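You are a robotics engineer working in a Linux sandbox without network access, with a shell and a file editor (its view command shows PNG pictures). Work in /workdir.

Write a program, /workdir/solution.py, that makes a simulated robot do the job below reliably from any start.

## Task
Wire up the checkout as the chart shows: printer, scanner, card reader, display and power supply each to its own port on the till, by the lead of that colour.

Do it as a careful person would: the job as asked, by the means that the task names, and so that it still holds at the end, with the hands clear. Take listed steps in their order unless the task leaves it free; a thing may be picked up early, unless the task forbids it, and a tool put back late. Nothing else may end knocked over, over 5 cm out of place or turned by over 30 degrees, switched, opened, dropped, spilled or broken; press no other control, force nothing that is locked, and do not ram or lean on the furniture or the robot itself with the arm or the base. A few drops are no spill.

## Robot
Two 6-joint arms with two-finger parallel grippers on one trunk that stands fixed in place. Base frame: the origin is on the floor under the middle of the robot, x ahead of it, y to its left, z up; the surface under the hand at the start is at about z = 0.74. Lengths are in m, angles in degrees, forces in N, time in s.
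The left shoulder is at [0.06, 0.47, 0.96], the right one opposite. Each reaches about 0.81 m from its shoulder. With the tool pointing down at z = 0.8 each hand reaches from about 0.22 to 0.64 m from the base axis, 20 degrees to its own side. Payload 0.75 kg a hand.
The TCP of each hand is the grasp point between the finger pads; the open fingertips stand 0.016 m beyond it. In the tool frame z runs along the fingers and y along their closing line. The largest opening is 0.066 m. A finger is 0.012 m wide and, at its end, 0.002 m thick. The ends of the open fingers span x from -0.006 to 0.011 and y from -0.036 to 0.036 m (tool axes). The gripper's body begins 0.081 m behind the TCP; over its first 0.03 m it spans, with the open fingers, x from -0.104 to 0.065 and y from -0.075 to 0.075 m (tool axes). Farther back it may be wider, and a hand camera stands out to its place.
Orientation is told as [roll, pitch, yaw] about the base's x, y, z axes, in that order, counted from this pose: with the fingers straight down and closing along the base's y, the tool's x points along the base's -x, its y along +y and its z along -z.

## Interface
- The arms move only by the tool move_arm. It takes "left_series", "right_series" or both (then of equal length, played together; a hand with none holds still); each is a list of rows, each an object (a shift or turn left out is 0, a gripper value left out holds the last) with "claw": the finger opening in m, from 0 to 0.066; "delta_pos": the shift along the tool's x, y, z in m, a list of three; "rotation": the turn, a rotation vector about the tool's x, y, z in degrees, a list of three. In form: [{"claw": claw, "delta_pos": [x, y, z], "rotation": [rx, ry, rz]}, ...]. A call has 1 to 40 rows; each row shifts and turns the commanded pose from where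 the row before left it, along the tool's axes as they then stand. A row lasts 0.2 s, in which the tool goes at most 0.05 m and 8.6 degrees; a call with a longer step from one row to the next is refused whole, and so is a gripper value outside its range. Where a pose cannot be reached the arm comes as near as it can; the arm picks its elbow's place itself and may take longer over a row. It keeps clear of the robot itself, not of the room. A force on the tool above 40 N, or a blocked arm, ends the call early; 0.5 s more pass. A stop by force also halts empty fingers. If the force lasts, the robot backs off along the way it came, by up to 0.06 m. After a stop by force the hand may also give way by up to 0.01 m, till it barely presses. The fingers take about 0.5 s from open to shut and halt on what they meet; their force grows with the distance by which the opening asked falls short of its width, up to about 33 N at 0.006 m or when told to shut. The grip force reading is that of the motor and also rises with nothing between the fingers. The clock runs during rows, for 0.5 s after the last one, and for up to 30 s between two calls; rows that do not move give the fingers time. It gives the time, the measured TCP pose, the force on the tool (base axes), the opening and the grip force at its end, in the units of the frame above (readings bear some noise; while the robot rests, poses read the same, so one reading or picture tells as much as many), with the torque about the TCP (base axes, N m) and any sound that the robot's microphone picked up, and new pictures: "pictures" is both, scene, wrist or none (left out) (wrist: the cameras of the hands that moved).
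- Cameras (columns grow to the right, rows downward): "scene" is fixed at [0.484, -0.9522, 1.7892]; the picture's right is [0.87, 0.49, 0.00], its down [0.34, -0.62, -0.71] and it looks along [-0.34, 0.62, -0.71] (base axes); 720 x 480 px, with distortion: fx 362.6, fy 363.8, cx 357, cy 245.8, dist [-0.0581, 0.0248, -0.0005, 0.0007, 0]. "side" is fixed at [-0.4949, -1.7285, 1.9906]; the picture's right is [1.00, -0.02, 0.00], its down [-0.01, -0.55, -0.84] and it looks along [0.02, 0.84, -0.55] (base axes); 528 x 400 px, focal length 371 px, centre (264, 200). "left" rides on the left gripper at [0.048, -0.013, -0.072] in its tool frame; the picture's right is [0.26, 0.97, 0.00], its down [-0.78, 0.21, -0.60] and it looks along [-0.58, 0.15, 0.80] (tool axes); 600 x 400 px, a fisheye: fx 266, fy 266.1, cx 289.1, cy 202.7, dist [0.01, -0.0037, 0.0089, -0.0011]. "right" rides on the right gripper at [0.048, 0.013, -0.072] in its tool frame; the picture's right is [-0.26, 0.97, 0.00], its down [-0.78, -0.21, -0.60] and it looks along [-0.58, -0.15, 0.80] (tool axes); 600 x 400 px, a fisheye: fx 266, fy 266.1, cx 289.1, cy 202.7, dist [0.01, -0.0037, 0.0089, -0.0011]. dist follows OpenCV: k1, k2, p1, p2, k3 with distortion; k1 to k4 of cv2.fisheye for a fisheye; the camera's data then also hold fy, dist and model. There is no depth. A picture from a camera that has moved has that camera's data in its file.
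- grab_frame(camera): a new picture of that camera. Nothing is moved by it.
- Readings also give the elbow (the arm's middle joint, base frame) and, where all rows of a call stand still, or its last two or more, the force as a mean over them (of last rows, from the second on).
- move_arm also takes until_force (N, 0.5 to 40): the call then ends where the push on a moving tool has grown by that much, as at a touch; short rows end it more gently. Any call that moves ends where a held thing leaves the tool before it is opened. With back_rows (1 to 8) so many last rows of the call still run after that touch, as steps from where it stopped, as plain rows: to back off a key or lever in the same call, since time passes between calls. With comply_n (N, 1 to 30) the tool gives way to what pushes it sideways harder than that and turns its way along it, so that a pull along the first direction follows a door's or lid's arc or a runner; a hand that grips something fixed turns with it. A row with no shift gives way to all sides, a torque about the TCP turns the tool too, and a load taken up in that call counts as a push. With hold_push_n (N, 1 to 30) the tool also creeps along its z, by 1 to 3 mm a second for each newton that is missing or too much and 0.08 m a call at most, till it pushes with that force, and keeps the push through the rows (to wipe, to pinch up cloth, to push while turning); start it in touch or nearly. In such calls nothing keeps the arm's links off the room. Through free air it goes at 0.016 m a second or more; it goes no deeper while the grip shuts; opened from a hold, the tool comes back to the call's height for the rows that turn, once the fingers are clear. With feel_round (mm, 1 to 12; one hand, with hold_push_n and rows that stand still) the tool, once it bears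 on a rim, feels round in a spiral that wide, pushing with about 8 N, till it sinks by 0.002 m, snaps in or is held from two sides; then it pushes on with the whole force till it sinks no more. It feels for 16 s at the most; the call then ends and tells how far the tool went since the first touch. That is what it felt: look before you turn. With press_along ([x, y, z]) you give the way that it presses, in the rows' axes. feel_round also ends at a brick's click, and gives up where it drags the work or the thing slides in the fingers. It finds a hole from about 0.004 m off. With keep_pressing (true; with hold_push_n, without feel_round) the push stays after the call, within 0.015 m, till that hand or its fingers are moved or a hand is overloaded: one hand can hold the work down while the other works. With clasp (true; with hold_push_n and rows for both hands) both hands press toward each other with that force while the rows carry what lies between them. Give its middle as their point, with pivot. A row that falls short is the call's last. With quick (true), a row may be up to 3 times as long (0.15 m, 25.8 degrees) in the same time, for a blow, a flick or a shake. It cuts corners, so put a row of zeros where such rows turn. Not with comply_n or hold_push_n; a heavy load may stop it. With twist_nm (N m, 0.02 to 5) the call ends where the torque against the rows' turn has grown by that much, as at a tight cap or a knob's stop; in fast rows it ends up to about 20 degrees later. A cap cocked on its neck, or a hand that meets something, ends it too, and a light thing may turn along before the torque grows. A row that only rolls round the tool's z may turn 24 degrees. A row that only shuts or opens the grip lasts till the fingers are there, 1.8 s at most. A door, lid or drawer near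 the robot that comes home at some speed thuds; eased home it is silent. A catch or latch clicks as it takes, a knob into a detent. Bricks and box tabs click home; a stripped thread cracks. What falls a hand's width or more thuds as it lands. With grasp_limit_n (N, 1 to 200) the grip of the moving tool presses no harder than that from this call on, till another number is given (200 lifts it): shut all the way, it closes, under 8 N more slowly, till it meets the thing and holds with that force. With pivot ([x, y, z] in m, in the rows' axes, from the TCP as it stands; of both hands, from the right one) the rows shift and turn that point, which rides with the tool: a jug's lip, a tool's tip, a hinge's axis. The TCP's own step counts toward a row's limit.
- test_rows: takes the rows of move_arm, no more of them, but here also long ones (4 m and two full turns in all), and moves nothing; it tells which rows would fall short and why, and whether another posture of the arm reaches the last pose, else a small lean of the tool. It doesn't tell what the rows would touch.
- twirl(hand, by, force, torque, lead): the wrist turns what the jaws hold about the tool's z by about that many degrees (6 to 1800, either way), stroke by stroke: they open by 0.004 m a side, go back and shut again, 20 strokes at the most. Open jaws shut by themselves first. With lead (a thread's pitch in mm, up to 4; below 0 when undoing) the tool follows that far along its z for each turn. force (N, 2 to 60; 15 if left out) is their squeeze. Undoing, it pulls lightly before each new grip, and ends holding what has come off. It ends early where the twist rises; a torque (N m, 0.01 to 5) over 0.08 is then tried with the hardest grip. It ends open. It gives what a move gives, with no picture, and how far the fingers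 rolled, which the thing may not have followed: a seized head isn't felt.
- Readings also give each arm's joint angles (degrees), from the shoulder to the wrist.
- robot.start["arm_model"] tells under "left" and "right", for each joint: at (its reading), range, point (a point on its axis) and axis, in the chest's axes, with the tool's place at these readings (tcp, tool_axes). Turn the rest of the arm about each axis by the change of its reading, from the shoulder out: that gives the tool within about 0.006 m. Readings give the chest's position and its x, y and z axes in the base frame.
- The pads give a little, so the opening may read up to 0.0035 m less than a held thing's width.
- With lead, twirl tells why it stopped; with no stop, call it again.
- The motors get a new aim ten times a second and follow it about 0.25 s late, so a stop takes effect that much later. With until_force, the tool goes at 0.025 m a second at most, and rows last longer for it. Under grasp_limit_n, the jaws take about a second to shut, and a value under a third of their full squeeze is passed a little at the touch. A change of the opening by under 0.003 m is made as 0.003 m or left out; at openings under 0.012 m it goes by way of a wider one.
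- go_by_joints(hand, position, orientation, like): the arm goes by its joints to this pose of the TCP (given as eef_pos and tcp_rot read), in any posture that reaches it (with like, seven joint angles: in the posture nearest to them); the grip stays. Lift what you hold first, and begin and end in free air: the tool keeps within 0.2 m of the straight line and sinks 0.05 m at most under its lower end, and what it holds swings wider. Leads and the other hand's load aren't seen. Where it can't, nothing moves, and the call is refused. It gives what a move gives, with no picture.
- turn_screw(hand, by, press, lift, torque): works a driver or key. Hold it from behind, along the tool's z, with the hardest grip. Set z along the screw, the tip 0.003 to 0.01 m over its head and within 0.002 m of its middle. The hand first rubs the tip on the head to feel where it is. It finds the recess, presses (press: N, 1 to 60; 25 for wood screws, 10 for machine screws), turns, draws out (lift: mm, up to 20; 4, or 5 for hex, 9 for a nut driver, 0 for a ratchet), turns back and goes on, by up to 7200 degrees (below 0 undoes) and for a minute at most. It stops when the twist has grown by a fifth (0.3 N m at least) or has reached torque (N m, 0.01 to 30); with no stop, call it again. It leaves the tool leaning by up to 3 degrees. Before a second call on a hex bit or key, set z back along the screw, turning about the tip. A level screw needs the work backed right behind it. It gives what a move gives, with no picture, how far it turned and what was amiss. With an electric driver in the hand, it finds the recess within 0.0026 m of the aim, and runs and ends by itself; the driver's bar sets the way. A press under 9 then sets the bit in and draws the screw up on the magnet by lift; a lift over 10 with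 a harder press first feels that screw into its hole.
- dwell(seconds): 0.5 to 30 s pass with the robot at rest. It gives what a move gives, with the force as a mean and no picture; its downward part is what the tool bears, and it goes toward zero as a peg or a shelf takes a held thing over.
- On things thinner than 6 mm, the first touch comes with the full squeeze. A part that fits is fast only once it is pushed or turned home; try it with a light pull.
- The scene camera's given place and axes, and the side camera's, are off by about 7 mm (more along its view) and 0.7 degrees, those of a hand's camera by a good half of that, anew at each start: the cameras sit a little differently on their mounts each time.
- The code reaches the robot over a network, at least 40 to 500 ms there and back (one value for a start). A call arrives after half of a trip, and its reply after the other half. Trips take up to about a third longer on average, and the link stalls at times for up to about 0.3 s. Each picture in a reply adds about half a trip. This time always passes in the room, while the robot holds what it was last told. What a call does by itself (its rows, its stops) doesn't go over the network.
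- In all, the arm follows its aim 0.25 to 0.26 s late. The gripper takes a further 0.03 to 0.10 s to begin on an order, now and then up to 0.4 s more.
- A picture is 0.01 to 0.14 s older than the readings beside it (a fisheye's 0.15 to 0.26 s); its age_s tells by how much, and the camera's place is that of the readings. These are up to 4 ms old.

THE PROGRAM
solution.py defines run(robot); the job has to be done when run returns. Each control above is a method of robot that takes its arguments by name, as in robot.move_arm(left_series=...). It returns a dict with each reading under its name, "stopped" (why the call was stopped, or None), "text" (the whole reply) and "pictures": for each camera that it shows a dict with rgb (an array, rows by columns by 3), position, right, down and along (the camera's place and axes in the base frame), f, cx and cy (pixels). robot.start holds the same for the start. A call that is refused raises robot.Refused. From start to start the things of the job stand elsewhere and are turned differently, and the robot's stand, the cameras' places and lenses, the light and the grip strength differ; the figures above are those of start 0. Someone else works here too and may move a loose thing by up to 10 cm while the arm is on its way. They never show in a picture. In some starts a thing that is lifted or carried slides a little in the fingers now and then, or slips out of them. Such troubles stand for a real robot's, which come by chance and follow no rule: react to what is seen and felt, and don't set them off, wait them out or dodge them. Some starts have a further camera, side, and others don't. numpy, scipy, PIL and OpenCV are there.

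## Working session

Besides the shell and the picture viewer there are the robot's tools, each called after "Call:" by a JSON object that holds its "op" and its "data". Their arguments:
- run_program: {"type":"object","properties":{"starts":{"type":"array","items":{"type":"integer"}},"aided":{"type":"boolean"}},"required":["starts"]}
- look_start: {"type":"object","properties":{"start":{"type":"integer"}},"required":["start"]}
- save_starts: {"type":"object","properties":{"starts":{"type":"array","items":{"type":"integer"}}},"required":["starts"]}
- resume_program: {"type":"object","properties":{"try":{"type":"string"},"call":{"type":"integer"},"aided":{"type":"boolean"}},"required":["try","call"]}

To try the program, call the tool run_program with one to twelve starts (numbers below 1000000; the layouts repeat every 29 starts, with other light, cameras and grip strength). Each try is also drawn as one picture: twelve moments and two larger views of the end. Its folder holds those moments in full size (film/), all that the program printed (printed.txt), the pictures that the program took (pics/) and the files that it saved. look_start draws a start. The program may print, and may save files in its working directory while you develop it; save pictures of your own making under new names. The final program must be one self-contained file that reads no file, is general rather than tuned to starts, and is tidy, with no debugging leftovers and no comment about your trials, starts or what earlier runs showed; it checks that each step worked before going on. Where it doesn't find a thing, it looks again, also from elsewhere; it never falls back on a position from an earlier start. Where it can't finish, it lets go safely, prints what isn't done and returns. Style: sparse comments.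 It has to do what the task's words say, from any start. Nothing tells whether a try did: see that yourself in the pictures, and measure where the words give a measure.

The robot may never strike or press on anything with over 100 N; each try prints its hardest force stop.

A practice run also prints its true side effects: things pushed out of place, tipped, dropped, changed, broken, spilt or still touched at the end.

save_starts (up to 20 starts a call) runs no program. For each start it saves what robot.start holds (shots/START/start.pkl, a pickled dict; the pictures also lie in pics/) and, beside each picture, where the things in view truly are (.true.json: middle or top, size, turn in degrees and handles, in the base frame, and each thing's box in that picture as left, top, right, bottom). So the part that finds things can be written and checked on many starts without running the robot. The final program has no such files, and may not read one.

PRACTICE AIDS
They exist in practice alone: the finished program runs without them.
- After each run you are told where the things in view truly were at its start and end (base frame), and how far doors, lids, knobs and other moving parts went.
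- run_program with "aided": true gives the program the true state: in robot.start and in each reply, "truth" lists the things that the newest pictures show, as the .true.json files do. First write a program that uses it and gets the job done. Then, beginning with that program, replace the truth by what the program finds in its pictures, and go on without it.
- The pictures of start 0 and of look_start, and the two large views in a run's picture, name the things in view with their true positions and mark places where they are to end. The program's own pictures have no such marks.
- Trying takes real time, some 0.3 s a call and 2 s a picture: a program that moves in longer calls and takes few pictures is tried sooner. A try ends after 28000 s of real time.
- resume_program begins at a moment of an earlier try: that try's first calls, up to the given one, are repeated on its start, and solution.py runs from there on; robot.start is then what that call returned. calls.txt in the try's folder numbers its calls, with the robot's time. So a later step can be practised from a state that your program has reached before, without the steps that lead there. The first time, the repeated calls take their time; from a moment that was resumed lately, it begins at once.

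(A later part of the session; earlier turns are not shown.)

```bash
cd /workdir && head -c 29000 src/f_job.py
```

```text
# ---- The job ----

# The sockets in turn. Of two loose plugs, the one that lies farther in the given direction is taken first.
NEAR, FAR = (1, -0.3), (-1, 0)
ORDER = [(6, NEAR), (9, NEAR), (7, NEAR), (4, NEAR), (5, FAR), (8, NEAR), (1, NEAR), (3, NEAR), (0, NEAR), (2, NEAR)]
LOOKOUTS = [(-0.09, -0.42), (-0.2, -0.3), (-0.09, -0.14), (-0.2, 0), (-0.09, 0.14), (-0.2, 0.3), (-0.09, 0.44)]
# The heights (mm) to aim a plug at in turn, the pushes (N), and the length (mm) over which a plug fits tightly.
HEIGHTS, PUSHES, STROKE = (0.7, 1.3, 0.1, 0.7), (1, 2, 4, 6, 9, 12, 15, 18, 21, 24, 27, 30, 32, 32, 32), 6

PINCHED = 0.8 * MM


def tip_of(arm):
    return arm.held @ shift(arm.shape.nose)


class Job:
    def __init__(self, robot):
        self.sounds, self.table, self.random = [], Table(), np.random.default_rng(0)
        self.arms = [Arm(robot, 'left', 1, self.sounds), Arm(robot, 'right', -1, self.sounds)]
        self.sightings, self.seated, self.entered, self.at_work = [], set(), set(), set()
        self.failures, self.handled = np.zeros(len(SOCKET_Y)), set()
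        self.turn_to(0)

    # -- Getting ready --

    def in_base(self, arm, x, y, z, pitch=0):
        """A pose given in the base frame, with y toward the arm's own side."""
        return inv(arm.row) @ hand_pose((x, y * arm.side, z), pitch)

    def park(self, arm):
        if arm in self.at_work:
            arm.travel(self.in_base(arm, 0.3, 0.4, 0.98))
            self.at_work.remove(arm)

    def call_up(self, arm):
        for other in self.arms:
            if other is not arm:
                self.park(other)
        self.at_work.add(arm)

    def measure_mount(self, arm):
        for y in (0.3, 0.2, 0.4):
            arm.move(self.in_base(arm, 0.33, y, 0.96, 10), claw=0.066)
            wide = arm.look()
            arm.grip(0.02)
            mount, quality = fit_mount([wide, arm.look()], arm.mount)
            TRACE.append(('mount', arm.name, quality))  # dev
            if quality > 0.4:
                arm.mount = mount
                return arm.grip(0.066)
        raise Trouble(f'the {arm.name} camera does not show the fingers clearly')

    def sight(self, view, camera):
        """Adds a picture of the row to the calibration."""
        camera, information, met, sought = track_row(view, camera, np.array([10.0] * 3 + [2] * 3), (5, 3, 3, 2))
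        TRACE.append(('sight', view.arm.name, met, sought))  # dev
        if met < max(0.75 * sought, 30):
            return False
        view.camera = camera
        doubt = np.linalg.inv(information + 1e-3 * np.eye(6)) + np.diag([0.3] * 3 + [0.06] * 3) ** 2
        self.sightings.append((view, np.linalg.cholesky(np.linalg.inv(doubt)).T))
        calibrate(self.arms, self.sightings)
        return True

    def survey(self, arm):
        self.call_up(arm)
        for x, y in ((0.37, 0.06), (0.33, 0.0), (0.33, 0.14), (0.3, 0.07)):
            arm.move(self.in_base(arm, x, y, 0.92, -45))
            view = arm.look()
            camera = lock_row(view)
            if camera is not None and self.sight(view, camera):
                break
        else:
            raise Trouble('the till is not in sight')
        for y, z, pitch, yaw in ((0.15, 0.18, -45, 0), (0.27, 0.18, -45, 0), (0.2, 0.19, 0, 0), (0.15, 0.16, -25, -60),
                                 (0.03, 0.16, -25, 45)):
            pose = hand_pose((-0.14, y * arm.side, z), pitch, yaw * arm.side)
            if arm.ease(pose) > 0:
                arm.move(pose)
                view = arm.look()
                self.sight(view, search_row(view, view.camera, (9, 12, 9)))

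    def prepare(self):
        for arm in self.arms:
            arm.jump(self.in_base(arm, 0.33, 0.3, 0.98))
        for arm in self.arms:
            self.measure_mount(arm)
        for arm in self.arms:
            self.survey(arm)
        TRACE.append(('cal', self.arms[0].row, [(a.zeros, a.flange, a.mount) for a in self.arms]))  # dev

    # -- Looking for plugs --

    def solids(self):
        """The devices and the seated plugs, which hide the table."""
        boxes = [box_planes((x + 0.06, y, 0), (0.06, half, height)) for x, y, half, height in DEVICES]
        return boxes + [box_planes((SEATED_X, SOCKET_Y[k], SOCKET_Z), (0.024, 0.014, 0.01)) for k in self.seated]

    def scan(self, arm):
        ground = Ground(arm.look(), self.solids())
        self.table.update(ground)
        return ground

    def look_down(self, x, y, z=0.2):
        """Scans the table around x, y with the arm that is at work, if it gets there easily."""
        pose = hand_pose((x, y, z))
        arm = max(self.arms, key=lambda arm: min(margins(arm.joints_for(pose))[0], 0.8) + 0.5 * (arm in self.at_work))
        self.call_up(arm)
        arm.travel(arm.eased(arm.spelled(pose), 0.066), claw=0.066)
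        ground = self.scan(arm)
        note('down', ground.view, y)  # dev

    def loose(self, colour, quality):
        count = 2 - sum(SOCKET_LEAD[k] == colour for k in self.seated)
        plugs = [plug.pose for plug in self.table.plugs[colour] if plug.quality > quality]
        return plugs[:count], count

    def find(self, colour):
        """The loose plugs of a lead: where they were last seen, else from all around."""
        looked = []
        lead = self.table.leads[colour].clip(0.5, None) - 0.5
        last = [plug.pose[1, 3] for plug in self.table.plugs[colour]] + [np.sum(lead * PLACES[..., 1]) / (lead.sum() + 1e-9)]
        lookouts = sorted(LOOKOUTS, key=lambda at: -abs(at[1] - last[0]))
        while True:
            for plug in self.loose(colour, DOUBTFUL)[0]:
                if all(np.linalg.norm(plug[:2, 3] - at) > 0.05 for at in looked):
                    looked.append(plug[:2, 3])
                    x, y, _ = apply(plug, (-0.02, 0, 0))
                    self.look_down(np.clip(x - 0.01, -0.24, -0.075), min(y, 0.52), 0.14)
                    break
            else:
                plugs, count = self.loose(colour, CLEAR)
                if len(plugs) == count:
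                    return plugs
                if not lookouts:
                    return self.loose(colour, DOUBTFUL)[0]
                self.look_down(*lookouts.pop())

    def look_in_hand(self, arm):
        """Measures how the plug sits in the fingers, and gives the picture."""
        view = arm.look()
        arm.held, showing = fit_held(view, arm.shape, arm.held)
        note('hand', view, arm.shape.colour, arm.held, showing)  # dev
        return view

    def look_in_socket(self, arm, socket):
        """How deep (mm) a plug's tip is in a socket; None if it is empty."""
        self.call_up(arm)
        arm.travel(arm.eased(arm.spelled(hand_pose((-0.06, SOCKET_Y[socket], 0.11), -25)), 0.066), claw=0.066)
        view = arm.look()
        self.align(arm, view, (6, 6, 6))
        arm.trim = np.eye(4)
        gap, showing = fit_in_socket(view, socket)
        note('check', view, socket, gap, showing, hole_contrast(view, socket))  # dev
        return PLUGS[SOCKET_LEAD[socket]].nose / MM - gap if showing - hole_contrast(view, socket) > 0.18 else None

    def align(self, arm, view, span=None):
        """Corrects the arm's readings by the sockets in this picture."""
        plugs = [(PLUGS[SOCKET_LEAD[k]], inv(view.camera) @ seat(k)) for k in self.seated]
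        if arm.shape:
            plugs.append((arm.shape, inv(arm.mount) @ arm.held))

        def hidden(points):
            return np.any([blocked(shape.whole, inv(pose)[:3, 3], points @ pose[:3, :3]) for shape, pose in plugs], 0)

        camera = search_row(view, view.camera, span) if span else view.camera
        camera, _, met, sought = track_row(view, camera, np.array([1.5] * 3 + [0.3] * 3), (4, 3, 2), hidden)
        TRACE.append(('align', untwist(inv(view.camera @ inv(arm.mount)) @ camera @ inv(arm.mount)) / UNIT, met, sought))  # dev
        if met > 0.65 * sought:
            arm.trim = arm.trim @ arm.mount @ inv(view.camera) @ camera @ inv(arm.mount)
            view.camera = camera

    # -- Handling plugs --

    def come_above(self, plan, height, *openings):
        arm, goal = plan.hold.arm, grasp_pose(plan.shape, plan.pose, plan.hold, height)
        self.call_up(arm)
        narrow = breadth(plan.shape, skew(plan.shape, plan.pose, plan.hold)) + 0.01
        claw = next((opening for opening in openings if arm.clearance(goal, opening) > 4 * MM), narrow)
        if height > 0.05:
            arm.travel(goal, claw=claw)
        else:
            if arm.clearance(goal, arm.opening) < 0.01:
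                arm.grip(claw)
            arm.move(goal, claw=claw)

    def find_again(self, plan):
        """The plan with the thing's pose as the hand above it shows it."""
        shape, colour = plan.shape, self.colour
        self.table.forget(plan.pose)
        ground = self.scan(plan.hold.arm)
        note('hover', ground.view, shape.colour, plan.pose)  # dev
        poses = [plug.pose for plug in self.table.plugs[colour]]
        if shape is CABLE:
            poses = [lying(CABLE, *place, heading(plan.pose) + (degrees - heading(plan.pose) + 90) % 180 - 90)
                     for place, degrees in zip(*self.table.strands(colour))]
        gaps = [np.linalg.norm((pose - plan.pose)[:2, 3]) / 0.02 + abs(wrap(heading(pose) - heading(plan.pose))) / 50
                for pose in poses]
        if min(gaps, default=np.inf) > (1.8 if shape is CABLE else 1):
            if shape is not CABLE:
                self.table.doubt(colour, plan.pose)
            raise Trouble(f'the {colour} lead does not lie as it was seen')
        return plan._replace(pose=poses[np.argmin(gaps)])

    def inspect(self, plan):
        """The plan with the plug's pose as a close picture shows it."""
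        self.come_above(plan, 0.025, 0.042)
        view = plan.hold.arm.look()
        pose, showing = examine(view, plan.shape, plan.pose)
        note('close', view, plan.shape.colour, pose, showing)  # dev
        if showing < 0.25:
            self.table.doubt(plan.shape.colour, plan.pose)
            raise Trouble(f'the {plan.shape.colour} plug does not show between the fingers')
        return plan._replace(pose=pose)

    def take_aim(self, planner, plan):
        """Brings the hand close above the thing, and adapts the plan to how it truly lies."""
        self.come_above(plan, 0.06, 0.066, 0.045)
        plan = self.find_again(plan)
        if plan.shape is CABLE:
            self.come_above(plan, 0.025, 0.042)
            return self.find_again(plan)
        plan = self.inspect(plan)
        before, plan = plan, planner.for_plug(plan.pose)
        if not plan.hold:
            raise Trouble(f'the {self.colour} plug cannot be taken as it lies')
        TRACE.append(('replan', plan.hold[1:], plan.hold.arm.name, plan.merit, plan.pose, plan.route and plan.route[-1]))  # dev
        old, new = before.hold, plan.hold
        if (old.arm, old.turn) != (new.arm, new.turn):
            self.come_above(before, 0.07)
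            self.come_above(plan, 0.06, 0.045)
        elif abs(old.lean - new.lean) < 8 and abs(old.pitch - new.pitch) < 12:
            return plan
        return self.inspect(plan)

    def pick(self, planner, plan):
        """Takes hold of a thing. Where it is crowded, the finger goes down close along its side."""
        shape, pose, hold, arm = plan.shape, plan.pose, plan.hold, plan.hold.arm
        crowded = planner.crowding(shape, pose, hold.along) > 0.12
        room = 2.5 if self.failures[self.socket] % 2 and shape is not CABLE else 4.5 if abs(hold.lean) > 8 else 6
        left, right = np.where(crowded, 1.2, room) * MM
        aside = shift(*squared(pose, hold)[:3, 1] * (left - right) / 2)
        goal = aside @ grasp_pose(shape, pose, hold)
        arm.move(aside @ grasp_pose(shape, pose, hold, 0.018), 0.008)
        arm.grip(max(breadth(shape, skew(shape, pose, hold)) + left + right, 0.012))
        for stage in [aside @ grasp_pose(shape, pose, hold, 0.005)] * int(crowded.any()) + [goal]:
            arm.move(stage, 0.006)
            TRACE.append(('grasp', untwist(inv(stage) @ arm.pose()) / UNIT, crowded.any(), crowded))  # dev
            if (arm.pose() - stage)[2, 3] > (0.008 if shape is CABLE and stage is goal else 0.005):
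                raise Trouble(f'the fingers do not get down beside the {self.colour} lead')
        arm.grip(0)
        if shape is CABLE:
            goal = self.feel_for_cable(arm, goal)
        arm.shape, arm.held = shape, held_pose(shape, pose, hold)
        self.check_grip(arm, plan.route is None)
        self.table.forget(pose)
        self.handled.add(self.colour)
        if shape is not CABLE and planner.covered(pose) and arm.ease(back := shift(*-0.03 * pose[:2, 0], 3 * MM) @ goal) > 0:
            TRACE.append(('info', 'back'))  # dev
            arm.move(goal := arm.eased(arm.spelled(back)), 0.01)
        arm.move(shift(z=0.06) @ goal, 0.015)
        self.check_grip(arm, plan.route is None)

    def feel_for_cable(self, arm, pose):
        """A cable may arch above the table, so empty fingers try again higher up."""
        for _ in range(3):
            if arm.opening < PINCHED:
                arm.grip(0.016)
                arm.move(pose := shift(z=0.011) @ pose, 0.006)
                arm.grip(0)
                TRACE.append(('info', 'higher', round(arm.opening * 1000, 1)))  # dev
        return pose

    def check_grip(self, arm, by_sides=True):
        shape = arm.shape
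        least, most = 2 * shape.half_width - 2.5 * MM, 2 * shape.half_width + 0.5 * MM
        if shape is CABLE:
            least = PINCHED
        elif shape.round or not by_sides:
            least, most = 2 * min(shape.half) - 2.5 * MM, 2 * np.hypot(*shape.half[1:])
        TRACE.append(('opening', arm.opening, 2 * shape.half_width))  # dev
        if not least < arm.opening < most:
            raise Trouble(f'the fingers do not hold the {self.colour} lead as they should')

    def let_go(self, arm):
        arm.grip(min(arm.opening + 0.01, 0.066))
        pose = arm.pose()
        arm.shape, arm.trim = None, np.eye(4)
        arm.move(shift(*-0.015 * pose[:3, 2]) @ shift(z=0.045) @ arm.pose(), 0.015)

    def lay_down(self, arm, route):
        for pose in route[:-1]:
            arm.travel(pose, 0.02)
            if arm.shape is CABLE: note('haul', arm.look())  # dev
        self.check_grip(arm, False)
        arm.move(route[-1], 0.012)
        if distance(arm.pose(), route[-1]) > 0.02:
            raise Trouble(f'the {self.colour} lead does not get to its place')
        if arm.shape is CABLE:
            self.table.plugs[self.colour].clear()
            self.table.leads[self.colour][:] = 0
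        self.table.expect(self.colour, route[-2] @ arm.held)
        self.let_go(arm)

    def aim(self, arm, socket, x, z=0):
        """The hand's pose with the plug's tip at x and z (mm) from the middle of the socket's mouth."""
        return shift(x * MM, 0, z * MM) @ seat(socket) @ inv(tip_of(arm))

    def offset(self, arm, socket):
        return (inv(seat(socket)) @ arm.pose() @ tip_of(arm))[:3, 3] / MM

    def strayed(self, arm, socket):
        """How far (mm) the hand has left the way that the plug can take in the socket."""
        depth, y, z = self.offset(arm, socket)
        return np.linalg.norm([max(depth - arm.shape.nose / MM, 0), y, z])

    def approach(self, arm, socket, z):
        """Brings the tip into the mouth in small steps, which teach each joint the lead that it needs."""
        way = arm.joints_for(self.aim(arm, socket, 0)) - arm.joints_for(self.aim(arm, socket, -10))
        arm.lead = arm.sag(arm.q)[1] * np.clip(way / (0.2 * DEG), -1, 1)
        for allowed in (0.9, 1.1, np.inf):
            arm.move(self.aim(arm, socket, -22, z), 0.006)
            for x in (-18, -15, -12, -9, -6, -3):
                arm.advance(self.aim(arm, socket, x, z), tip_of(arm))
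                miss = np.hypot(*self.offset(arm, socket)[1:] - [0, z])
                arm.learn(self.aim(arm, socket, x, z), 0.5 * (x > -18))
                step('a', arm, self.offset(arm, socket))  # dev
                if x == -9 and allowed < 1:
                    self.align(arm, self.look_in_hand(arm))
            if miss < allowed:
                break
        self.entered.add(socket)
        for x in (-1, 1):
            arm.advance(self.aim(arm, socket, x, z), tip_of(arm))
            step('e', arm, self.offset(arm, socket))  # dev

    def press(self, arm, socket, z, patient):
        """Pushes ever harder while keeping the hand in line, and gives up at a jam. Tells whether the plug snapped home."""
        tight, side, depths = arm.shape.nose / MM - STROKE, np.zeros(2), {}
        heard = len(self.sounds)
        with suppress(Trouble):
            for force in PUSHES:
                depth, *off = self.offset(arm, socket) - [0, 0, z]
                depths[force] = depth
                missed = force > 15 and depth < tight - 1.2
                jammed = force > 21 and depth < min(tight + 1.3, depths[12] + 1) and not patient
                if missed or jammed or self.strayed(arm, socket) > 4 or 'snap' in self.sounds[heard:]:
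                    break
                side = np.clip(side - np.multiply(off, (0.7, 0.7) if force > 9 else (0.5, 0)), -5, 5)
                used = arm.advance(self.aim(arm, socket, depth + 0.5, z), tip_of(arm), np.r_[force, side])
                step('p', arm, self.offset(arm, socket), used, 0, self.sounds[heard:])  # dev
        arm.relax()
        return 'snap' in self.sounds[heard:]

    def withdraw(self, arm, socket):
        """Draws the plug out of the mouth with a moderate pull. Tells whether it came."""
        for force in range(0, 19, 3):
            depth = self.offset(arm, socket)[0]
            if depth < -0.5:
                return True
            arm.advance(self.aim(arm, socket, depth - 3), tip_of(arm), (-force, 0, 0))
            step('w', arm, self.offset(arm, socket))  # dev
        arm.relax()
        return False

    def take_in_socket(self, arm, socket, depth, pitch):
        """Takes a fresh hold on a plug that sticks in its socket."""
        shape = PLUGS[self.colour]
        depth = np.clip(depth, shape.nose / MM - STROKE, shape.nose / MM)
        arm.grip(2 * shape.half_width + 0.01)
        arm.shape, arm.held = shape, held_pose(shape, lying(shape, 0, 0, 0), Hold(arm, pitch, along=-2 * MM))
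        arm.move(self.aim(arm, socket, depth - 6), 0.006)
        arm.move(self.aim(arm, socket, depth), 0.002)
        arm.grip(0)
        self.check_grip(arm)
        self.align(arm, self.look_in_hand(arm))

    def push_home(self, arm, socket, z, patient):
        """Seats the plug and lets it go, or else draws it out again. Tells whether it is seated."""
        for _ in range(3):
            if self.press(arm, socket, z, patient):
                TRACE.append(('seated', socket))  # dev
                self.note_seated(self.seated | {socket})
                self.let_go(arm)
                return True
            note('stuck', arm.look(), arm.shape.colour, arm.held)  # dev
            slid = self.strayed(arm, socket) > 6
            if self.withdraw(arm, socket):
                if slid:
                    raise Trouble(f'the {self.colour} plug has shifted in the fingers')
                return False
            self.take_in_socket(arm, socket, self.offset(arm, socket)[0], hand_angles(arm.pose())[0])
            z, patient = HEIGHTS[0], True
        self.let_go(arm)
        raise Trouble(f'the {self.colour} plug sticks halfway')

    def insert(self, arm, socket):
        for attempt, z in enumerate(HEIGHTS):
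            arm.move(self.aim(arm, socket, -90), 0.02)
            if arm.astray:
                arm.jump(self.aim(arm, socket, -90))
            self.check_grip(arm)
            self.look_in_hand(arm)
            home = self.aim(arm, socket, arm.shape.nose / MM)
            if arm.ease(home) < -0.4 or arm.clearance(home, 0.02) < -1 * MM:
                raise Trouble(f'the {self.colour} plug has shifted in the fingers')
            arm.move(self.aim(arm, socket, -28), 0.015)
            view = arm.look()
            note('row', view)  # dev
            self.align(arm, view, (6, 6, 6))
            self.approach(arm, socket, z)
            if self.push_home(arm, socket, z, attempt > 1):
                return
        raise Trouble(f'the {self.colour} plug does not go in')

    def note_seated(self, sockets):
        self.seated = sockets
        for arm in self.arms:
            arm.obstacles = np.vstack([DEVICES] + [(-0.042, SOCKET_Y[k], 0.011, SOCKET_Z + 0.007) for k in sockets])
            arm.wary = bool(sockets)

    def recover(self, arm):
        """Lays down what the hand holds and brings it into free air."""
        arm.relax()
        if arm.shape is not None:
            pose, (pitch, yaw, _) = arm.pose(), hand_angles(arm.pose())
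            if pose[2, 3] > 0.03 and arm.opening > 1 * MM:
                spot = hand_pose((np.clip(pose[0, 3], -0.18, -0.12), pose[1, 3], 0.022), pitch, yaw)
                arm.move(shift(spot[0, 3] - pose[0, 3]) @ pose, 0.015)
                arm.move(spot, 0.012)
            self.table.expect(self.colour, arm.pose() @ arm.held)
            self.let_go(arm)
        pose = arm.pose()
        if pose[2, 3] < 0.06:
            arm.move(shift(*-0.03 * pose[:3, 2]) @ pose, 0.015)
        pose[2, 3] = max(pose[2, 3], 0.14)
        arm.travel(arm.eased(arm.spelled(pose), arm.opening))

    # -- The sockets in turn --

    def planner(self, socket, other_end=None):
        return Planner(self.arms, self.table, socket, other_end, self.random, min(0.15 * self.failures[socket], 0.6))

    def plan_haul(self, socket, plugs, wanted_y):
        end = np.mean([middle_of(PLUGS[self.colour], plug)[:2] for plug in plugs], 0)
        x, y = end - LEG * unit(np.mean([plug[:2, 0] for plug in plugs], 0))
        self.look_down(np.clip(x, -0.24, -0.075), np.clip(y, -0.5, 0.5), 0.14)
        planner = self.planner(socket)
        return planner, planner.haul(end, wanted_y)

    def choose(self, socket, direction):
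        """The next step toward filling a socket, and its planner."""
        shape, failures = PLUGS[self.colour], self.failures[socket]
        plugs = sorted(self.find(self.colour), key=lambda plug: -plug[:2, 3] @ direction)
        ends = [np.array([SEATED_X, SOCKET_Y[k]]) for k in self.seated if SOCKET_LEAD[k] == self.colour]
        choices = []
        for plug in plugs or [None]:
            others = ends + [middle_of(shape, other)[:2] for other in plugs if other is not plug] + [None]
            planner = self.planner(socket, others[0])
            plan = NO_PLAN if plug is None else planner.for_plug(plug)
            second = bool(choices and self.colour not in self.handled) and (2.2 if plugs[0][0, 3] < BRINK else 0.7)
            choices.append((plan.merit - second + planner.chance(), planner, plan, plug))
        worth, planner, plan, _ = max(choices, key=lambda choice: choice[0])
        if worth < -1.5 or failures % 4 == 3:
            _, other, _, plug = choices[self.random.integers(len(choices))]
            other, way = (other, NO_PLAN) if ends or len(plugs) < 2 else self.plan_haul(socket, plugs, SOCKET_Y[socket])
            way = way if way.hold else other.tug(plug)
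            planner, plan = (other, way) if way.hold else (planner, plan)
        return planner, plan

    def carry_out(self, socket, planner, plan):
        if not plan.hold:
            raise Trouble(f'no loose {self.colour} plug is in reach')
        TRACE.append(('plan', socket, plan.hold[1:], plan.hold.arm.name, plan.merit, plan.pose, plan.shape.colour, plan.route and plan.route[-1], len(LOG), plan.route))  # dev
        plan = self.take_aim(planner, plan)
        self.pick(planner, plan)
        if plan.route:
            self.lay_down(plan.hold.arm, plan.route)
        else:
            plan.hold.arm.travel(self.aim(plan.hold.arm, socket, -90, 20), 0.025)
            self.insert(plan.hold.arm, socket)

    def work_on(self, socket, direction):
        """Takes one plug a step further: into the socket, or to where it can be taken to the socket."""
        if socket in self.entered and (hold := self.planner(socket).best_taker()):
            depth = self.look_in_socket(hold.arm, socket)
            if depth is None:
                self.entered.remove(socket)
            else:
                self.take_in_socket(hold.arm, socket, depth, hold.pitch)
                if not self.push_home(hold.arm, socket, HEIGHTS[0], True):
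                    self.insert(hold.arm, socket)
        if socket not in self.seated:
            self.carry_out(socket, *self.choose(socket, direction))
        return socket in self.seated

    def review(self, socket):
        """A seated plug counts as loose again if it is gone, or stands out after one was heard to pop."""
        depth = self.look_in_socket(self.arms[int(SOCKET_Y[socket] < 0)], socket)
        if depth is None or 'pop' in self.sounds and depth < PLUGS[self.colour].nose / MM - 4:
            self.note_seated(self.seated - {socket})
            TRACE.append(('info', 'unseated', socket))  # dev
        return True

    def put_aside(self, socket):
        """The lead that is wired last is taken out of the others' way, to beyond its own socket."""
        plugs = self.find(self.colour)
        if not plugs or min(plug[1, 3] for plug in plugs) > 0.15:
            return True
        self.carry_out(socket, *self.plan_haul(socket, plugs, 0.5))
        return False

    def repeat(self, times, step, *arguments):
        """Takes a step till it tells that it is done; after any trouble, the hands are freed first."""
        for _ in range(times):
            if LOG[-1][2]['time_s'] > LIMIT and step in (self.work_on, self.put_aside): return  # dev
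            try:
                if step(*arguments) is not False:
                    return
            except Trouble as trouble:
                TRACE.append(('trouble', 0, str(trouble)))  # dev
                self.failures[self.socket] += 1
                self.free_hands()

    def turn_to(self, socket):
        self.socket, self.colour = socket, SOCKET_LEAD[socket]

    def free_hands(self):
        for arm in self.at_work:
            for _ in range(3):
                with suppress(Trouble):
                    self.recover(arm)
                    break

    def order(self):
        """The sockets in turn. If the first lead touches the second near the table's edge, it must not push that over."""
        first, second = (self.table.strands(SOCKET_LEAD[ORDER[k][0]])[0] for k in (0, 2))
        touching = (np.linalg.norm(first[:, None] - second, axis=-1) < 0.03).any(1) & (first[:, 0] < BRINK + 0.03)
        return ORDER[2:4] + ORDER[:2] + ORDER[4:] if touching.sum() > 50 else ORDER

    def wire(self):
        for x, y in LOOKOUTS:
            self.repeat(2, self.look_down, x, y)
        self.repeat(6, self.put_aside, 0)
        self.failures[:] = 0
        self.handled.clear()
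        for x, y in LOOKOUTS[::-1]:
            self.repeat(2, self.look_down, x, y)
        order = self.order()
        TRACE.append(('info', 'order', order[0][0]))  # dev
        for times in (6, 4, 4, 4):
            for socket, direction in order:
                self.turn_to(socket)
                self.repeat(times * (socket not in self.seated), self.work_on, socket, direction)
            for socket in sorted(self.seated):
                self.turn_to(socket)
                self.repeat(2, self.review, socket)
            if len(self.seated) == len(SOCKET_Y):
                break


def run(robot):
    job = Job(robot)
    try:
        job.prepare()
        job.wire()
    except Trouble as trouble:
        print(f'Stopped: {trouble}.')
        job.free_hands()
    for x, y in LOOKOUTS:  # dev
        job.repeat(1, job.look_down, x, y)  # dev
    for arm in job.arms:
        job.repeat(3, job.park, arm)
    for socket in sorted(set(range(len(SOCKET_Y))) - job.seated):
        print(f'Not done: the {SOCKET_LEAD[socket]} lead is not plugged into the {SOCKET_NAME[socket]}.')
```

```bash
cd /workdir && cat src/c_zplug.py src/d_find.py
```

```text
# ---- Plugs ----

# In mm: the body's length, half width, half height and corner radius; the nose's length, half width and
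# half height; the strain relief's length and end radii. A plug's frame sits at the foot of its nose, x forward.
SHAPES = {'grey': (30.3, 8.55, 5.05, 2.9, 8.8, 6.15, 1.1, 10, 4.2, 2.8),
          'red': (30.3, 8.58, 5.05, 2.9, 8.8, 6.15, 1.1, 10, 4.2, 2.8),
          'blue': (29.9, 7.5, 6.45, 2.5, 12.1, 5.95, 3.95, 10, 4.2, 2.8),
          'yellow': (30, 10.7, 5.55, 2.45, 8.6, 7.15, 1.5, 10, 4.2, 2.8),
          'black': (29.7, 5.8, 6, 2.3, 9.7, 2.6, 2.6, 10, 4.2, 2.8)}


def box_planes(centre, half):
    return np.c_[np.vstack([np.eye(3), -np.eye(3)]), np.r_[-np.add(centre, half), np.subtract(centre, half)]]


def box_outline(centre, half, radius, eye, counts):
    """Rows of (point, direction, normal) on the outline of a rounded box as seen from eye."""
    inner, rows = np.subtract(half, radius), []
    for axis, along in enumerate(np.eye(3)):
        others = [k for k in range(3) if k != axis]
        for signs in ((1, 1), (1, -1), (-1, 1), (-1, -1)):
            middle = np.array(centre, float)
            middle[others] += inner[others] * signs
            out = unit(np.cross(along, middle - eye))
            out *= np.sign(out[others] @ signs)
            if (out[others] * signs >= 0).all():
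                rows += [(middle + radius * out + along * inner[axis] * ((2 * k + 1) / counts[axis] - 1) * 0.95, along, out)
                         for k in range(counts[axis])]
    return rows


def corner_outline(centre, half, radius, eye):
    """The same for its corners."""
    rows = []
    for signs in lattice(*[(1, -1)] * 3):
        middle = centre + (half - radius) * signs
        ray = unit(middle - eye)
        outs = Rotation.from_rotvec(np.arange(5, 360, 20)[:, None] * DEG * ray).apply(unit(np.cross(ray, [1, 0, 0])))
        rows += [(middle + radius * out, np.cross(ray, out), out) for out in outs[(outs * signs >= 0).all(1)]]
    return rows


class Shape:
    def __init__(self, colour, sizes):
        self.colour = colour
        self.length, self.half_width, self.half_height, self.radius, self.nose, *rest = np.array(sizes) * MM
        self.nose_half, self.relief, self.relief_radii = rest[:2], rest[2], rest[3:]
        self.round = self.nose_half[0] == self.nose_half[1]
        self.centre, self.half = (-self.length / 2, 0, 0), np.array([self.length / 2, self.half_width, self.half_height])
        self.body = box_planes(self.centre, self.half)
        self.whole = box_planes((-0.018, 0, 0), self.half + [0.014, 0.002, 0.002])

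    def outline(self, eye, corners=False):
        """The plug's outline as seen from eye; the sign is -1 on the plastic and 0 on the metal."""
        body = box_outline(self.centre, self.half, self.radius, eye, (12, 6, 3) if corners else (12, 8, 3))
        if corners:
            body += corner_outline(self.centre, self.half, self.radius, eye)
        nose = box_outline((self.nose / 2, 0, 0), (self.nose / 2, *self.nose_half), 0.999 * self.nose_half[0] * self.round,
                           eye, (3, 1, 0) if self.round else (4, 6, 1))
        relief = []
        for u in np.linspace(0.15, 0.85, 5):
            middle = np.array([-self.length - u * self.relief, 0, 0])
            out = unit(np.cross([1, 0, 0], middle - eye))
            relief += [(middle + s * out * np.interp(u, (0, 1), self.relief_radii), (1, 0, 0), s * out) for s in (1, -1)]
        edges = Edges([(*row, -1) for row in body + relief] + [(*row, 0) for row in nose])
        part = np.repeat([0, 1, 2], [len(body), len(relief), len(nose)])
        rays = edges.at - eye
        cone = box_planes((-self.length - self.relief, 0, 0), (self.relief, 3.6 * MM, 3 * MM))
        edges.clear = ~np.choose(part, [blocked(cone, eye, 2 * rays), blocked(self.body, eye, 2 * rays, (-0.8 if corners else 0.3) * MM),
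                                        blocked(self.body, eye, 2 * rays, (-0.6 if corners else 0.1) * MM)])
        return edges


PLUGS = {colour: Shape(colour, sizes) for colour, sizes in SHAPES.items()}
TABLE_EDGE, BRINK, WALL = -0.265, -0.205, 0.637
TABLE = lattice(np.arange(TABLE_EDGE + 0.01, -0.015, 0.006), np.arange(-0.55, 0.6, 0.006), [0])


def table_colour(view):
    """The bare table's colour at each pixel, as a smooth field that is fitted where the table shows."""
    points = apply(inv(view.camera), TABLE)
    points = points[view.sees(points, 3 * MM) & (np.linalg.norm(points, axis=1) < 0.12 + 1.2 * view.camera[2, 3])]
    if len(points) < 20:
        return np.full(3, view.grey.mean(), np.float32)

    def terms(uv):
        u, v = np.moveaxis(uv - middle, -1, 0) / 200
        return np.stack([1 + 0 * u, u, v, u * u, u * v, v * v], -1)

    uv = view.pixels(points)
    middle, logs = uv.mean(0), np.log(sample(view.rgb, uv[:, None])[:, 0] + 1)
    fit = np.vstack([np.median(logs, 0), np.zeros((5, 3))])
    for bright, tinted in ((0.2, 0.04), (0.1, 0.02), (0.07, 0.015), (0.07, 0.015)):
        off = logs - terms(uv) @ fit
        weight = 1 / (1 + (off.mean(1) / bright) ** 2 + (off.std(1) / tinted) ** 2) ** 2
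        weighted = terms(uv).T * weight
        fit = np.linalg.solve(weighted @ terms(uv) + np.diag([0, 1, 1, 2, 2, 2]), weighted @ logs)
    height, width = view.grey.shape
    grid = lattice(np.linspace(10, width - 10, 30), np.linspace(10, height - 10, 20)).clip(uv.min(0), uv.max(0))
    return cv2.resize(np.exp(terms(grid) @ fit).reshape(20, 30, 3).astype(np.float32), (width, height))


def likeness(view, colour):
    """How much each pixel looks like a lead of this colour: about 0 for the bare table, 1 for the lead."""
    if view.relative is None:
        view.relative = view.rgb / table_colour(view)
    red, green, blue = np.moveaxis(view.relative, -1, 0)
    value = view.relative.max(-1) + 0.03
    if colour == 'grey':
        tint = cv2.GaussianBlur((blue - (red + green) / 2) / value / 0.055, (0, 0), 0.7)
        plain = np.clip((value - 0.22) / 0.12, 0, 1) * np.clip(3 - np.abs(red - green) / value / 0.03, 0, 1)
        return np.clip(np.minimum(tint, 4.5 - tint), -0.3, 1.2) * plain
    if colour == 'black':
        return np.clip((0.7 - value) / 0.25, 0, 1) * np.clip(2 - np.ptp(view.relative, axis=-1) / 0.08, 0, 1)
    lead = {'red': red - 1.6 * green, 'yellow': np.minimum(0.8 * red, green) - blue, 'blue': blue - green}[colour]
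    return np.clip(lead / value / 0.3, 0, 1)


def plug_edges(view, like, edges, pose, reach, faint):
    """Like View.find_edges, for colour edges at which the likeness falls off outward."""
    uv, normal, grid, steps, _ = view.across(edges, pose, reach + 2)
    colours, alike = sample(view.rgb, grid).mean(2), sample(like, grid).mean(2)
    rise = np.linalg.norm(colours[:, 2:] - colours[:, :-2], axis=-1)
    plastic = edges.sign[:, None] < 0
    if faint:
        rise = np.where(plastic, 0.4 * rise + 60 * (alike[:, :-2] - alike[:, 2:]), rise)
    fall = np.where(plastic, np.clip(2 * (alike[:, :-8] - alike[:, 8:]), 0, 1), 1)
    offset, strength = best_peak(rise[:, 2:-2], steps[4:-4], reach, fall)
    return uv + offset[:, None] * normal, normal, strength


def track_plug(view, like, shape, pose, spread, reaches=(5, 3, 2)):
    """Refines a plug's pose (camera frame) on its outline. Gives it, and the edges met and looked for."""
    x, middle = np.zeros(6), shift(-shape.length / 2)
    before, after = pose @ middle, inv(middle)
    for reach in reaches:
        pose = before @ twist(x * UNIT) @ after
        edges = shape.outline(inv(pose)[:3, 3])
        uv, normal, strength = plug_edges(view, like, edges, pose, reach, shape.colour == 'grey')
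        visible = edges.clear & view.sees(apply(pose, edges.at), 0.2 * MM)
        use = visible & (strength > 4)
        if use.sum() < 12:
            return pose, 0, max(visible.sum(), 1)
        x, r, _ = robust_fit(
            lambda x: view.misfit(apply(before @ twist(x * UNIT) @ after, edges.at[use]), uv[use], normal[use]),
            x, spread, max(reach / 6, 0.4))
    return before @ twist(x * UNIT) @ after, np.sum(np.abs(r) < 0.9), visible.sum()


def search_plug(view, like, shape, pose, shifts, turns):
    """Among turns (twists about its middle) and shifts of a pose (camera frame), where a plug shows best."""
    middle, best = shift(-shape.length / 2), (-np.inf, pose)
    gap = 2 * np.linalg.norm(pose[:3, 3]) / view.focal[0]
    for turn in turns:
        turned = pose @ middle @ twist(turn) @ inv(middle)
        edges = shape.outline(inv(turned)[:3, 3])
        use = edges.clear & (edges.sign < 0)
        inner, outer = (sample(like, view.pixels(apply(turned, edges.at[use] + s * edges.out[use] + shifts[:, None])))
                        for s in (-gap, gap))
        score = (inner - outer).mean(1)
        if score.max() > best[0]:
            best = score.max(), turned @ shift(*shifts[score.argmax()])
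    return best


def crests(view):
    """The picture's gradient tensor, scaled to about 1 along the crest of any edge, faint or strong."""
    dx, dy = (cv2.Sobel(view.rgb, -1, *order) / 8 for order in ((1, 0), (0, 1)))
    tensor = np.stack([dx * dx, dx * dy, dy * dy], -1).mean(2)
    steepest = cv2.dilate(np.sqrt(tensor[..., 0] + tensor[..., 2]), cv2.getStructuringElement(cv2.MORPH_ELLIPSE, (5, 5)))
    return tensor / (steepest[..., None] + 2) ** 2


def on_edges(view, crest, shape, pose, shifts, nose=True):
    """How well each point of a plug's outline (columns) lies on an edge, for each shift of this pose (camera frame)."""
    edges = shape.outline(inv(pose)[:3, 3], True)
    use = edges.clear & view.sees(apply(pose, edges.at), 0) & (nose | (edges.sign < 0))
    u, v = view.across(edges, pose, 1)[1].T
    tensor = sample(crest, view.pixels(apply(pose, edges.at) + shifts[:, None]))
    return np.sqrt(np.sum(tensor * np.c_[u * u, 2 * u * v, v * v], -1).clip(0, 1))[:, use]


def fit_held(view, shape, held):
    """Where a plug sits between the pads (tool frame), given where it was; and how well its outline shows there."""
    mount, crest = view.arm.mount, crests(view)
    middle, pitch = apply(held, shape.centre) * [1, 0, 1], np.arctan2(-held[2, 0], -held[0, 0])
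    ray = unit((middle - mount[:3, 3]) * [1, 0, 1])

    def placed(move, tilt):
        return frame(DOWN @ rot_y(tilt * DEG - pitch), middle + move) @ shift(shape.length / 2)

    moves, tilts = lattice(np.arange(-7, 7.1, 1 / 3), np.arange(-8, 8.1)) @ [ray[::-1] * [1, 0, -1], ray] * MM, np.arange(-20, 21, 2)
    scores = np.array([np.sum(on_edges(view, crest, shape, inv(mount) @ placed(0, tilt), moves @ mount[:3, :3]) - 0.3, 1)
                       for tilt in tilts])
    along, _, up = (moves @ held[:3, :3]).T / MM
    odds = scores - 1.5 * np.log(1 + (along / 2) ** 2 + up ** 2 + (tilts[:, None] / 3) ** 2)
    weights = np.exp((odds - odds.max()) / 0.3)
    weights /= weights.sum()
    return placed(weights.sum(0) @ moves, weights.sum(1) @ tilts), np.sum(weights * scores)


def fit_in_socket(view, socket):
    """How far (mm) a plug in this socket stands out from where it is home, and how well its outline shows."""
    shape, crest, best = PLUGS[SOCKET_LEAD[socket]], crests(view), (0, 0)
    moves = lattice(np.arange(-9, 1.1, 0.5), (-0.5, 0, 0.5), [0]) * MM
    for angles in lattice((0, -2, 2, -5, 5, -9, 9), (0, -3, -7, -12), range(-30, 60, 15) if shape.round else [0]):
        pose = frame(Rotation.from_euler('ZYX', angles, degrees=True).as_matrix(), (0, SOCKET_Y[socket], SOCKET_Z))
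        points = on_edges(view, crest, shape, inv(view.camera) @ pose, moves @ view.camera[:3, :3], False)
        scores = points.sum(1) / max(points.shape[1], 40)
        best = max(best, (scores.max(), -moves[scores.argmax(), 0] / MM))
    return best[::-1]


def hole_contrast(view, socket):
    """How much darker a socket's middle is than the plate below it; a plug hides both."""
    hole, plate = (sample(view.grey, view.pixels(apply(inv(view.camera), [lattice([0], SOCKET_Y[socket] + np.array(
        [-1, 0, 1]) * MM, [SOCKET_Z + z * MM])]))).mean() for z in (0, -7))
    return (plate - hole) / (plate + hole)


# ---- Loose plugs and cables ----

CELL = 1.5 * MM
PLACES = np.stack(np.meshgrid(np.arange(TABLE_EDGE, 0.05, CELL), np.arange(-0.555, WALL - 0.01, CELL)), -1)
BRIGHT = ('red', 'blue', 'yellow')
FAINTNESS = {'grey': 0.55}
CLEAR, DOUBTFUL = 2.2, 1.7
Found = namedtuple('Found', 'quality pose')


def lying(shape, x, y, degrees, rolled=0, dip=0):
    """A plug that rests on the table with its middle above x, y."""
    turn = rot_z(degrees * DEG) @ rot_y(dip * DEG) @ rot_x(rolled * DEG)
    return frame(turn, (x, y, np.abs(turn[2]) @ shape.half)) @ shift(shape.length / 2)


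def middle_of(shape, plug):
    return apply(plug, shape.centre)


def unrolled(plug):
    return plug @ frame(rot_x(-np.arctan2(plug[2, 1], plug[2, 2])))


def roll_of(shape, plug):
    """How far a plug is rolled from lying flat; it fits with either face up, and a round one with any."""
    period = 90 if shape.round else 180
    return (np.arctan2(plug[2, 1], plug[2, 2]) / DEG + period / 2) % period - period / 2


def on_its_side(plug):
    return bool(abs(plug[2, 2]) < 0.7)


def settle(view, like, shape, plug, spread):
    """Fits a lying plug's outline near this pose. Gives the pose, and the edges met and looked for."""
    level, steps = plug[:3, :3].T @ rot_z(heading(plug) * DEG), np.arange(-3, 3.1) * MM
    _, pose = search_plug(view, like, shape, inv(view.camera) @ plug, lattice(steps, steps, [0]) @ level.T,
                          [np.r_[0, 0, 0, level[:, 2] * a * DEG] for a in (-8, -4, 0, 4, 8)])
    pose, met, sought = track_plug(view, like, shape, pose, np.ravel(np.reshape(spread, (2, 3)) @ np.abs(level.T)), (4, 3, 2))
    return view.camera @ pose, met, sought


def examine(view, shape, plug):
    """From a close picture: how a plug lies, also when it is rolled or dips, and how well its outline shows."""
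    like, eye = likeness(view, shape.colour), view.camera[:3, 3]

    def resting(plug, rolled, dip, lift=0):
        ray, height = middle_of(shape, plug) - eye, middle_of(shape, lying(shape, 0, 0, 0, rolled, dip))[2] + lift
        return shift(z=lift) @ lying(shape, *(eye + ray * (height - eye[2]) / ray[2])[:2], heading(plug), rolled, dip)

    def showing(plug):
        pose = inv(view.camera) @ plug
        edges = shape.outline(inv(pose)[:3, 3])
        uv, normal, strength = plug_edges(view, like, edges, pose, 2, shape.colour == 'grey')
        good = strength / (strength + 4) * np.exp(-0.8 * view.misfit(apply(pose, edges.at), uv, normal) ** 2)
        visible = edges.clear & view.sees(apply(pose, edges.at), 0.2 * MM)
        return sum(weight * good[part].sum() / max(part.sum(), least) for weight, least, part in (
            (0.7, 25, visible & (edges.sign < 0)), (0.3, 4, visible & (edges.sign == 0))))

    rolls = (-30, 0, 30) if shape.round else range(-80, 91, 20)
    starts = [resting(plug, rolled, 0) for rolled in rolls] + [resting(plug, 0, 15), resting(plug, 0, -15)]
    starts.append(resting(plug @ frame(rot_z(np.pi), (-shape.length, 0, 0)), 0, 0))
    fits = [settle(view, like, shape, start, (2, 2, 2, 5, 3, 3))[0] for start in starts]
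    plug = max(fits, key=lambda fit: showing(fit) - 0.02 * abs(np.sin(roll_of(shape, fit) * DEG)))
    lift, dip = middle_of(shape, plug)[2] - np.abs(plug[2, :3]) @ shape.half, -np.arcsin(plug[2, 0]) / DEG
    return resting(plug, roll_of(shape, plug), dip - np.clip(dip / 2, -6, 6), max(lift - 5 * MM, 0)), showing(plug)


def turned(points, degrees):
    """Level points turned by each of these angles."""
    return (points @ [1, 1j] * np.exp(1j * DEG * np.asarray(degrees))[..., None])[..., None].view(float)


def read_map(image, places, corner=PLACES[0, 0], outside=0):
    return sample(np.pad(image, 1, constant_values=outside), np.atleast_2d((places[..., :2] - corner) / CELL) + 1)


def in_device(shape, plug):
    x, y, _ = apply(plug, lattice([-shape.length, 0], [-5 * MM, 5 * MM], [0])).T[:, :, None]
    return np.any((x > DEVICES[:, 0] + 2 * MM) & (np.abs(y - DEVICES[:, 1]) < DEVICES[:, 2] - 2 * MM))


def same_plug(shape, a, b):
    along, across, _ = np.abs(apply(inv(frame(rot_z(heading(a) * DEG), middle_of(shape, a))), middle_of(shape, b)))
    return along < 26 * MM and across < shape.half_width + 2 * MM


def distinct(shape, plugs):
    kept = []
    for plug in sorted(plugs, key=lambda plug: -plug.quality):
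        if not any(same_plug(shape, other.pose, plug.pose) for other in kept):
            kept.append(plug)
    return kept


class Ground:
    """A picture laid flat on the table: where it is in sight, and how much each place looks like each lead."""

    def __init__(self, view, solids):
        self.view, eye = view, view.camera[:3, 3]
        self.rows = np.abs(PLACES[:, 0, 1] - eye[1]) < 0.21
        self.places = PLACES[self.rows]
        x, y = np.moveaxis(self.places, -1, 0)
        points = np.stack([x, y, 4 * MM + 0 * x], -1)
        in_camera = apply(inv(view.camera), points)
        seen = view.sees(in_camera[::2, ::2]) & (np.linalg.norm(in_camera[::2, ::2], axis=-1) < 0.03 + 1.4 * eye[2])
        for solid in solids:
            seen &= ~blocked(solid, eye, points[::2, ::2] - eye, 1.5 * MM)
        self.seen = cv2.resize(seen.astype(np.float32), x.shape[::-1], interpolation=cv2.INTER_NEAREST)
        self.alike = {colour: likeness(view, colour) for colour in PLUGS}
        self.leads = {colour: sample(like, view.pixels(in_camera)).clip(0, 1) * self.seen for colour, like in self.alike.items()}
        self.leads['grey'] *= (1 - cv2.dilate(self.leads['blue'], np.ones((3, 3)))) * (1 - self.leads['black'])
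        self.leads['black'][x > -6 * MM] = 0

    def shown(self, colour, places, unseen):
        """How much these places look like the lead; where they are hidden, also by another lead, the value unseen."""
        seen = self.seen * np.min([1 - self.leads[other] for other in BRIGHT if other != colour], 0)
        return read_map(self.leads[colour] * seen + unseen * (1 - seen), places, self.places[0, 0], unseen)

    def shape_score(self, shape, middles, headings, half_width):
        """How much a body with a tail and bare surroundings shows at each middle (rows) and heading (columns)."""
        def mean(xs, ys, unseen):
            zone = turned(lattice(np.multiply(xs, MM), ys), headings)
            return self.shown(shape.colour, middles[:, None, None] + zone, unseen).mean(-1)

        inner, outer = half_width - 2 * MM, half_width + np.array([3, 4.5]) * MM
        body = [mean(np.add(x, (-3, 0, 3)), (-inner, 0, inner), 0.45) for x in (-9, 0, 9)]
        flanks = [mean(np.arange(-12, 13, 4), side * outer, 0.3) for side in (1, -1)]
        front = mean((20, 23, 26), np.array([-4, 0, 4]) * MM, 0.2)
        shoulders = mean((-20, -23, -26), np.array([-6.5, 6.5]) * MM, 0.2)
        tail = mean((-17, -20, -23, -26, -29), [0], 0.6)
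        return (0.5 * (np.min(body, 0) + np.mean(body, 0)) - 0.4 * np.min(flanks, 0) - 0.15 * np.max(flanks, 0)
                - 0.35 * front - 0.2 * shoulders + 0.35 * tail)

    def looks(self, shape, plug):
        """How much the picture shows an even top, a metal nose and a tail of the lead's colour at this pose."""
        view, side, faint = self.view, on_its_side(plug), FAINTNESS.get(shape.colour, 0)
        level = inv(view.camera) @ frame(rot_z(heading(plug) * DEG) @ rot_y(-np.arcsin(plug[2, 0])), plug[:3, 3])
        middle = np.array([-1, 0, 1]) * MM
        top, nose, tail = (view.pixels(apply(level, lattice(np.multiply(xs, MM), ys, [z])))[:, None] for xs, ys, z in (
            (np.arange(-27, -2, 2), np.linspace(-1, 1, 5) * (shape.half[1 + side] - 2.8 * MM), shape.half[2 - side]),
            ((4, 6, 8), middle, shape.nose_half[1 - side]), ((-33, -36, -39), middle, 2.5 * MM)))
        light = np.log(sample(view.relative, top).max(-1) + 0.03)
        glint = np.log(sample(view.relative, nose).max() + 0.03) - light.mean()
        top, nose, tail = (sample(self.alike[shape.colour], uv).clip(0, 1).mean() for uv in (top, nose, tail))
        looks = 0.5 * top + 0.3 * tail - 0.3 * nose - min(light.std(), 0.3) - (0.05 + 0.4 * faint) * side
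        if shape.colour == 'black':
            looks += 0.5 * min(glint - 0.6, 0) + 0.5 * min(light.mean() + 1.15, 0) - light.std()
        return looks + faint

    def plugs(self, shape):
        """The plugs of this colour that lie in the picture; a clear one has a quality of about 2.7."""
        blob = cv2.GaussianBlur(self.leads[shape.colour], (0, 0), 2.2)
        middles = self.places[(blob > 0.42) & (self.places[..., 0] < 0.03)][:3000]
        headings, found, give = np.arange(0, 360, 12), [], 0.15 / self.view.camera[2, 3]
        if not len(middles):
            return found
        scores = np.max([self.shape_score(shape, middles, headings, half) for half in shape.half[1:]], 0)
        for _ in range(8):
            i, j = np.unravel_index(scores.argmax(), scores.shape)
            if scores[i, j] < 0.7 - FAINTNESS.get(shape.colour, 0) / 4:
                break
            for rolled in (0,) if shape.round else (0, 90):
                plug, met, sought = settle(self.view, self.alike[shape.colour], shape,
                                           lying(shape, *middles[i], headings[j], rolled), (3, 3, 0.6 * give, 2 * give, give, 4))
                found.append(Found(met / max(sought, 35) + scores[i, j] + self.looks(shape, plug), plug))
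            along, across = np.abs(turned(middles - middles[i], -headings[j])).T
            scores[np.ix_((along < 10 * MM) & (across < 6 * MM), np.abs(wrap(headings - headings[j])) < 50)] = 0
        return distinct(shape, [plug for plug in found if plug.quality > 1.5 and not in_device(shape, plug.pose)])


class Table:
    """What was last seen on the table: a map of each lead, and its loose plugs."""

    def __init__(self):
        self.leads = {colour: np.zeros(PLACES.shape[:2], np.float32) for colour in PLUGS}
        self.plugs, self.doubts = {colour: [] for colour in PLUGS}, {colour: [] for colour in PLUGS}

    def update(self, ground):
        for colour, shape in PLUGS.items():
            self.leads[colour][ground.rows] += ground.seen * (ground.leads[colour] - self.leads[colour][ground.rows])
            new = [Found(quality - 0.3 * sum(same_plug(shape, pose, other) for other in self.doubts[colour]), pose)
                   for quality, pose in ground.plugs(shape)]
            spine = lattice(np.linspace(-0.04, 0.01, 6), [-0.006, 0.006], [0])
            old = [plug for plug in self.plugs[colour]
                   if read_map(ground.seen, apply(plug.pose, spine), ground.places[0, 0]).min() < 0.5]
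            self.plugs[colour] = distinct(shape, new + old)

    def forget(self, pose):
        for plugs in self.plugs.values():
            plugs[:] = [plug for plug in plugs if np.linalg.norm((plug.pose - pose)[:2, 3]) > 0.01]

    def expect(self, colour, pose):
        self.plugs[colour].insert(0, Found(DOUBTFUL + 0.01, pose))

    def doubt(self, colour, pose):
        """What looks like a plug there counts for less from now on."""
        self.doubts[colour].append(pose)
        self.forget(pose)

    def taken(self, *but):
        """A map of the places on which a lead lies."""
        return np.max([np.clip(2 * lead - 0.5, 0, 1) for colour, lead in self.leads.items() if colour not in but], 0)

    def strands(self, colour):
        """Places on the middle line of a lead's cable, and its headings there."""
        lead = cv2.GaussianBlur(self.leads[colour], (0, 0), 1.5)
        xx, yy, xy = (cv2.GaussianBlur(cv2.Sobel(lead, -1, *order) / 4, (0, 0), 1.5) for order in ((2, 0), (0, 2), (1, 1)))
        ridge = np.hypot(xx - yy, 2 * xy)
        thin = cv2.blur(lead, (11, 11)) < 0.75 * lead
        on = thin & (xx + yy < -0.03) & (ridge > -0.7 * (xx + yy)) & (lead > 0.85 * cv2.dilate(lead, np.ones((3, 3))))
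        on &= PLACES[..., 0] < -0.02
        if colour == 'grey':
            on &= cv2.dilate(self.leads['blue'], np.ones((9, 9))) < 0.5
        return PLACES[on], 0.5 * np.arctan2(2 * xy, xx - yy)[on] / DEG
```

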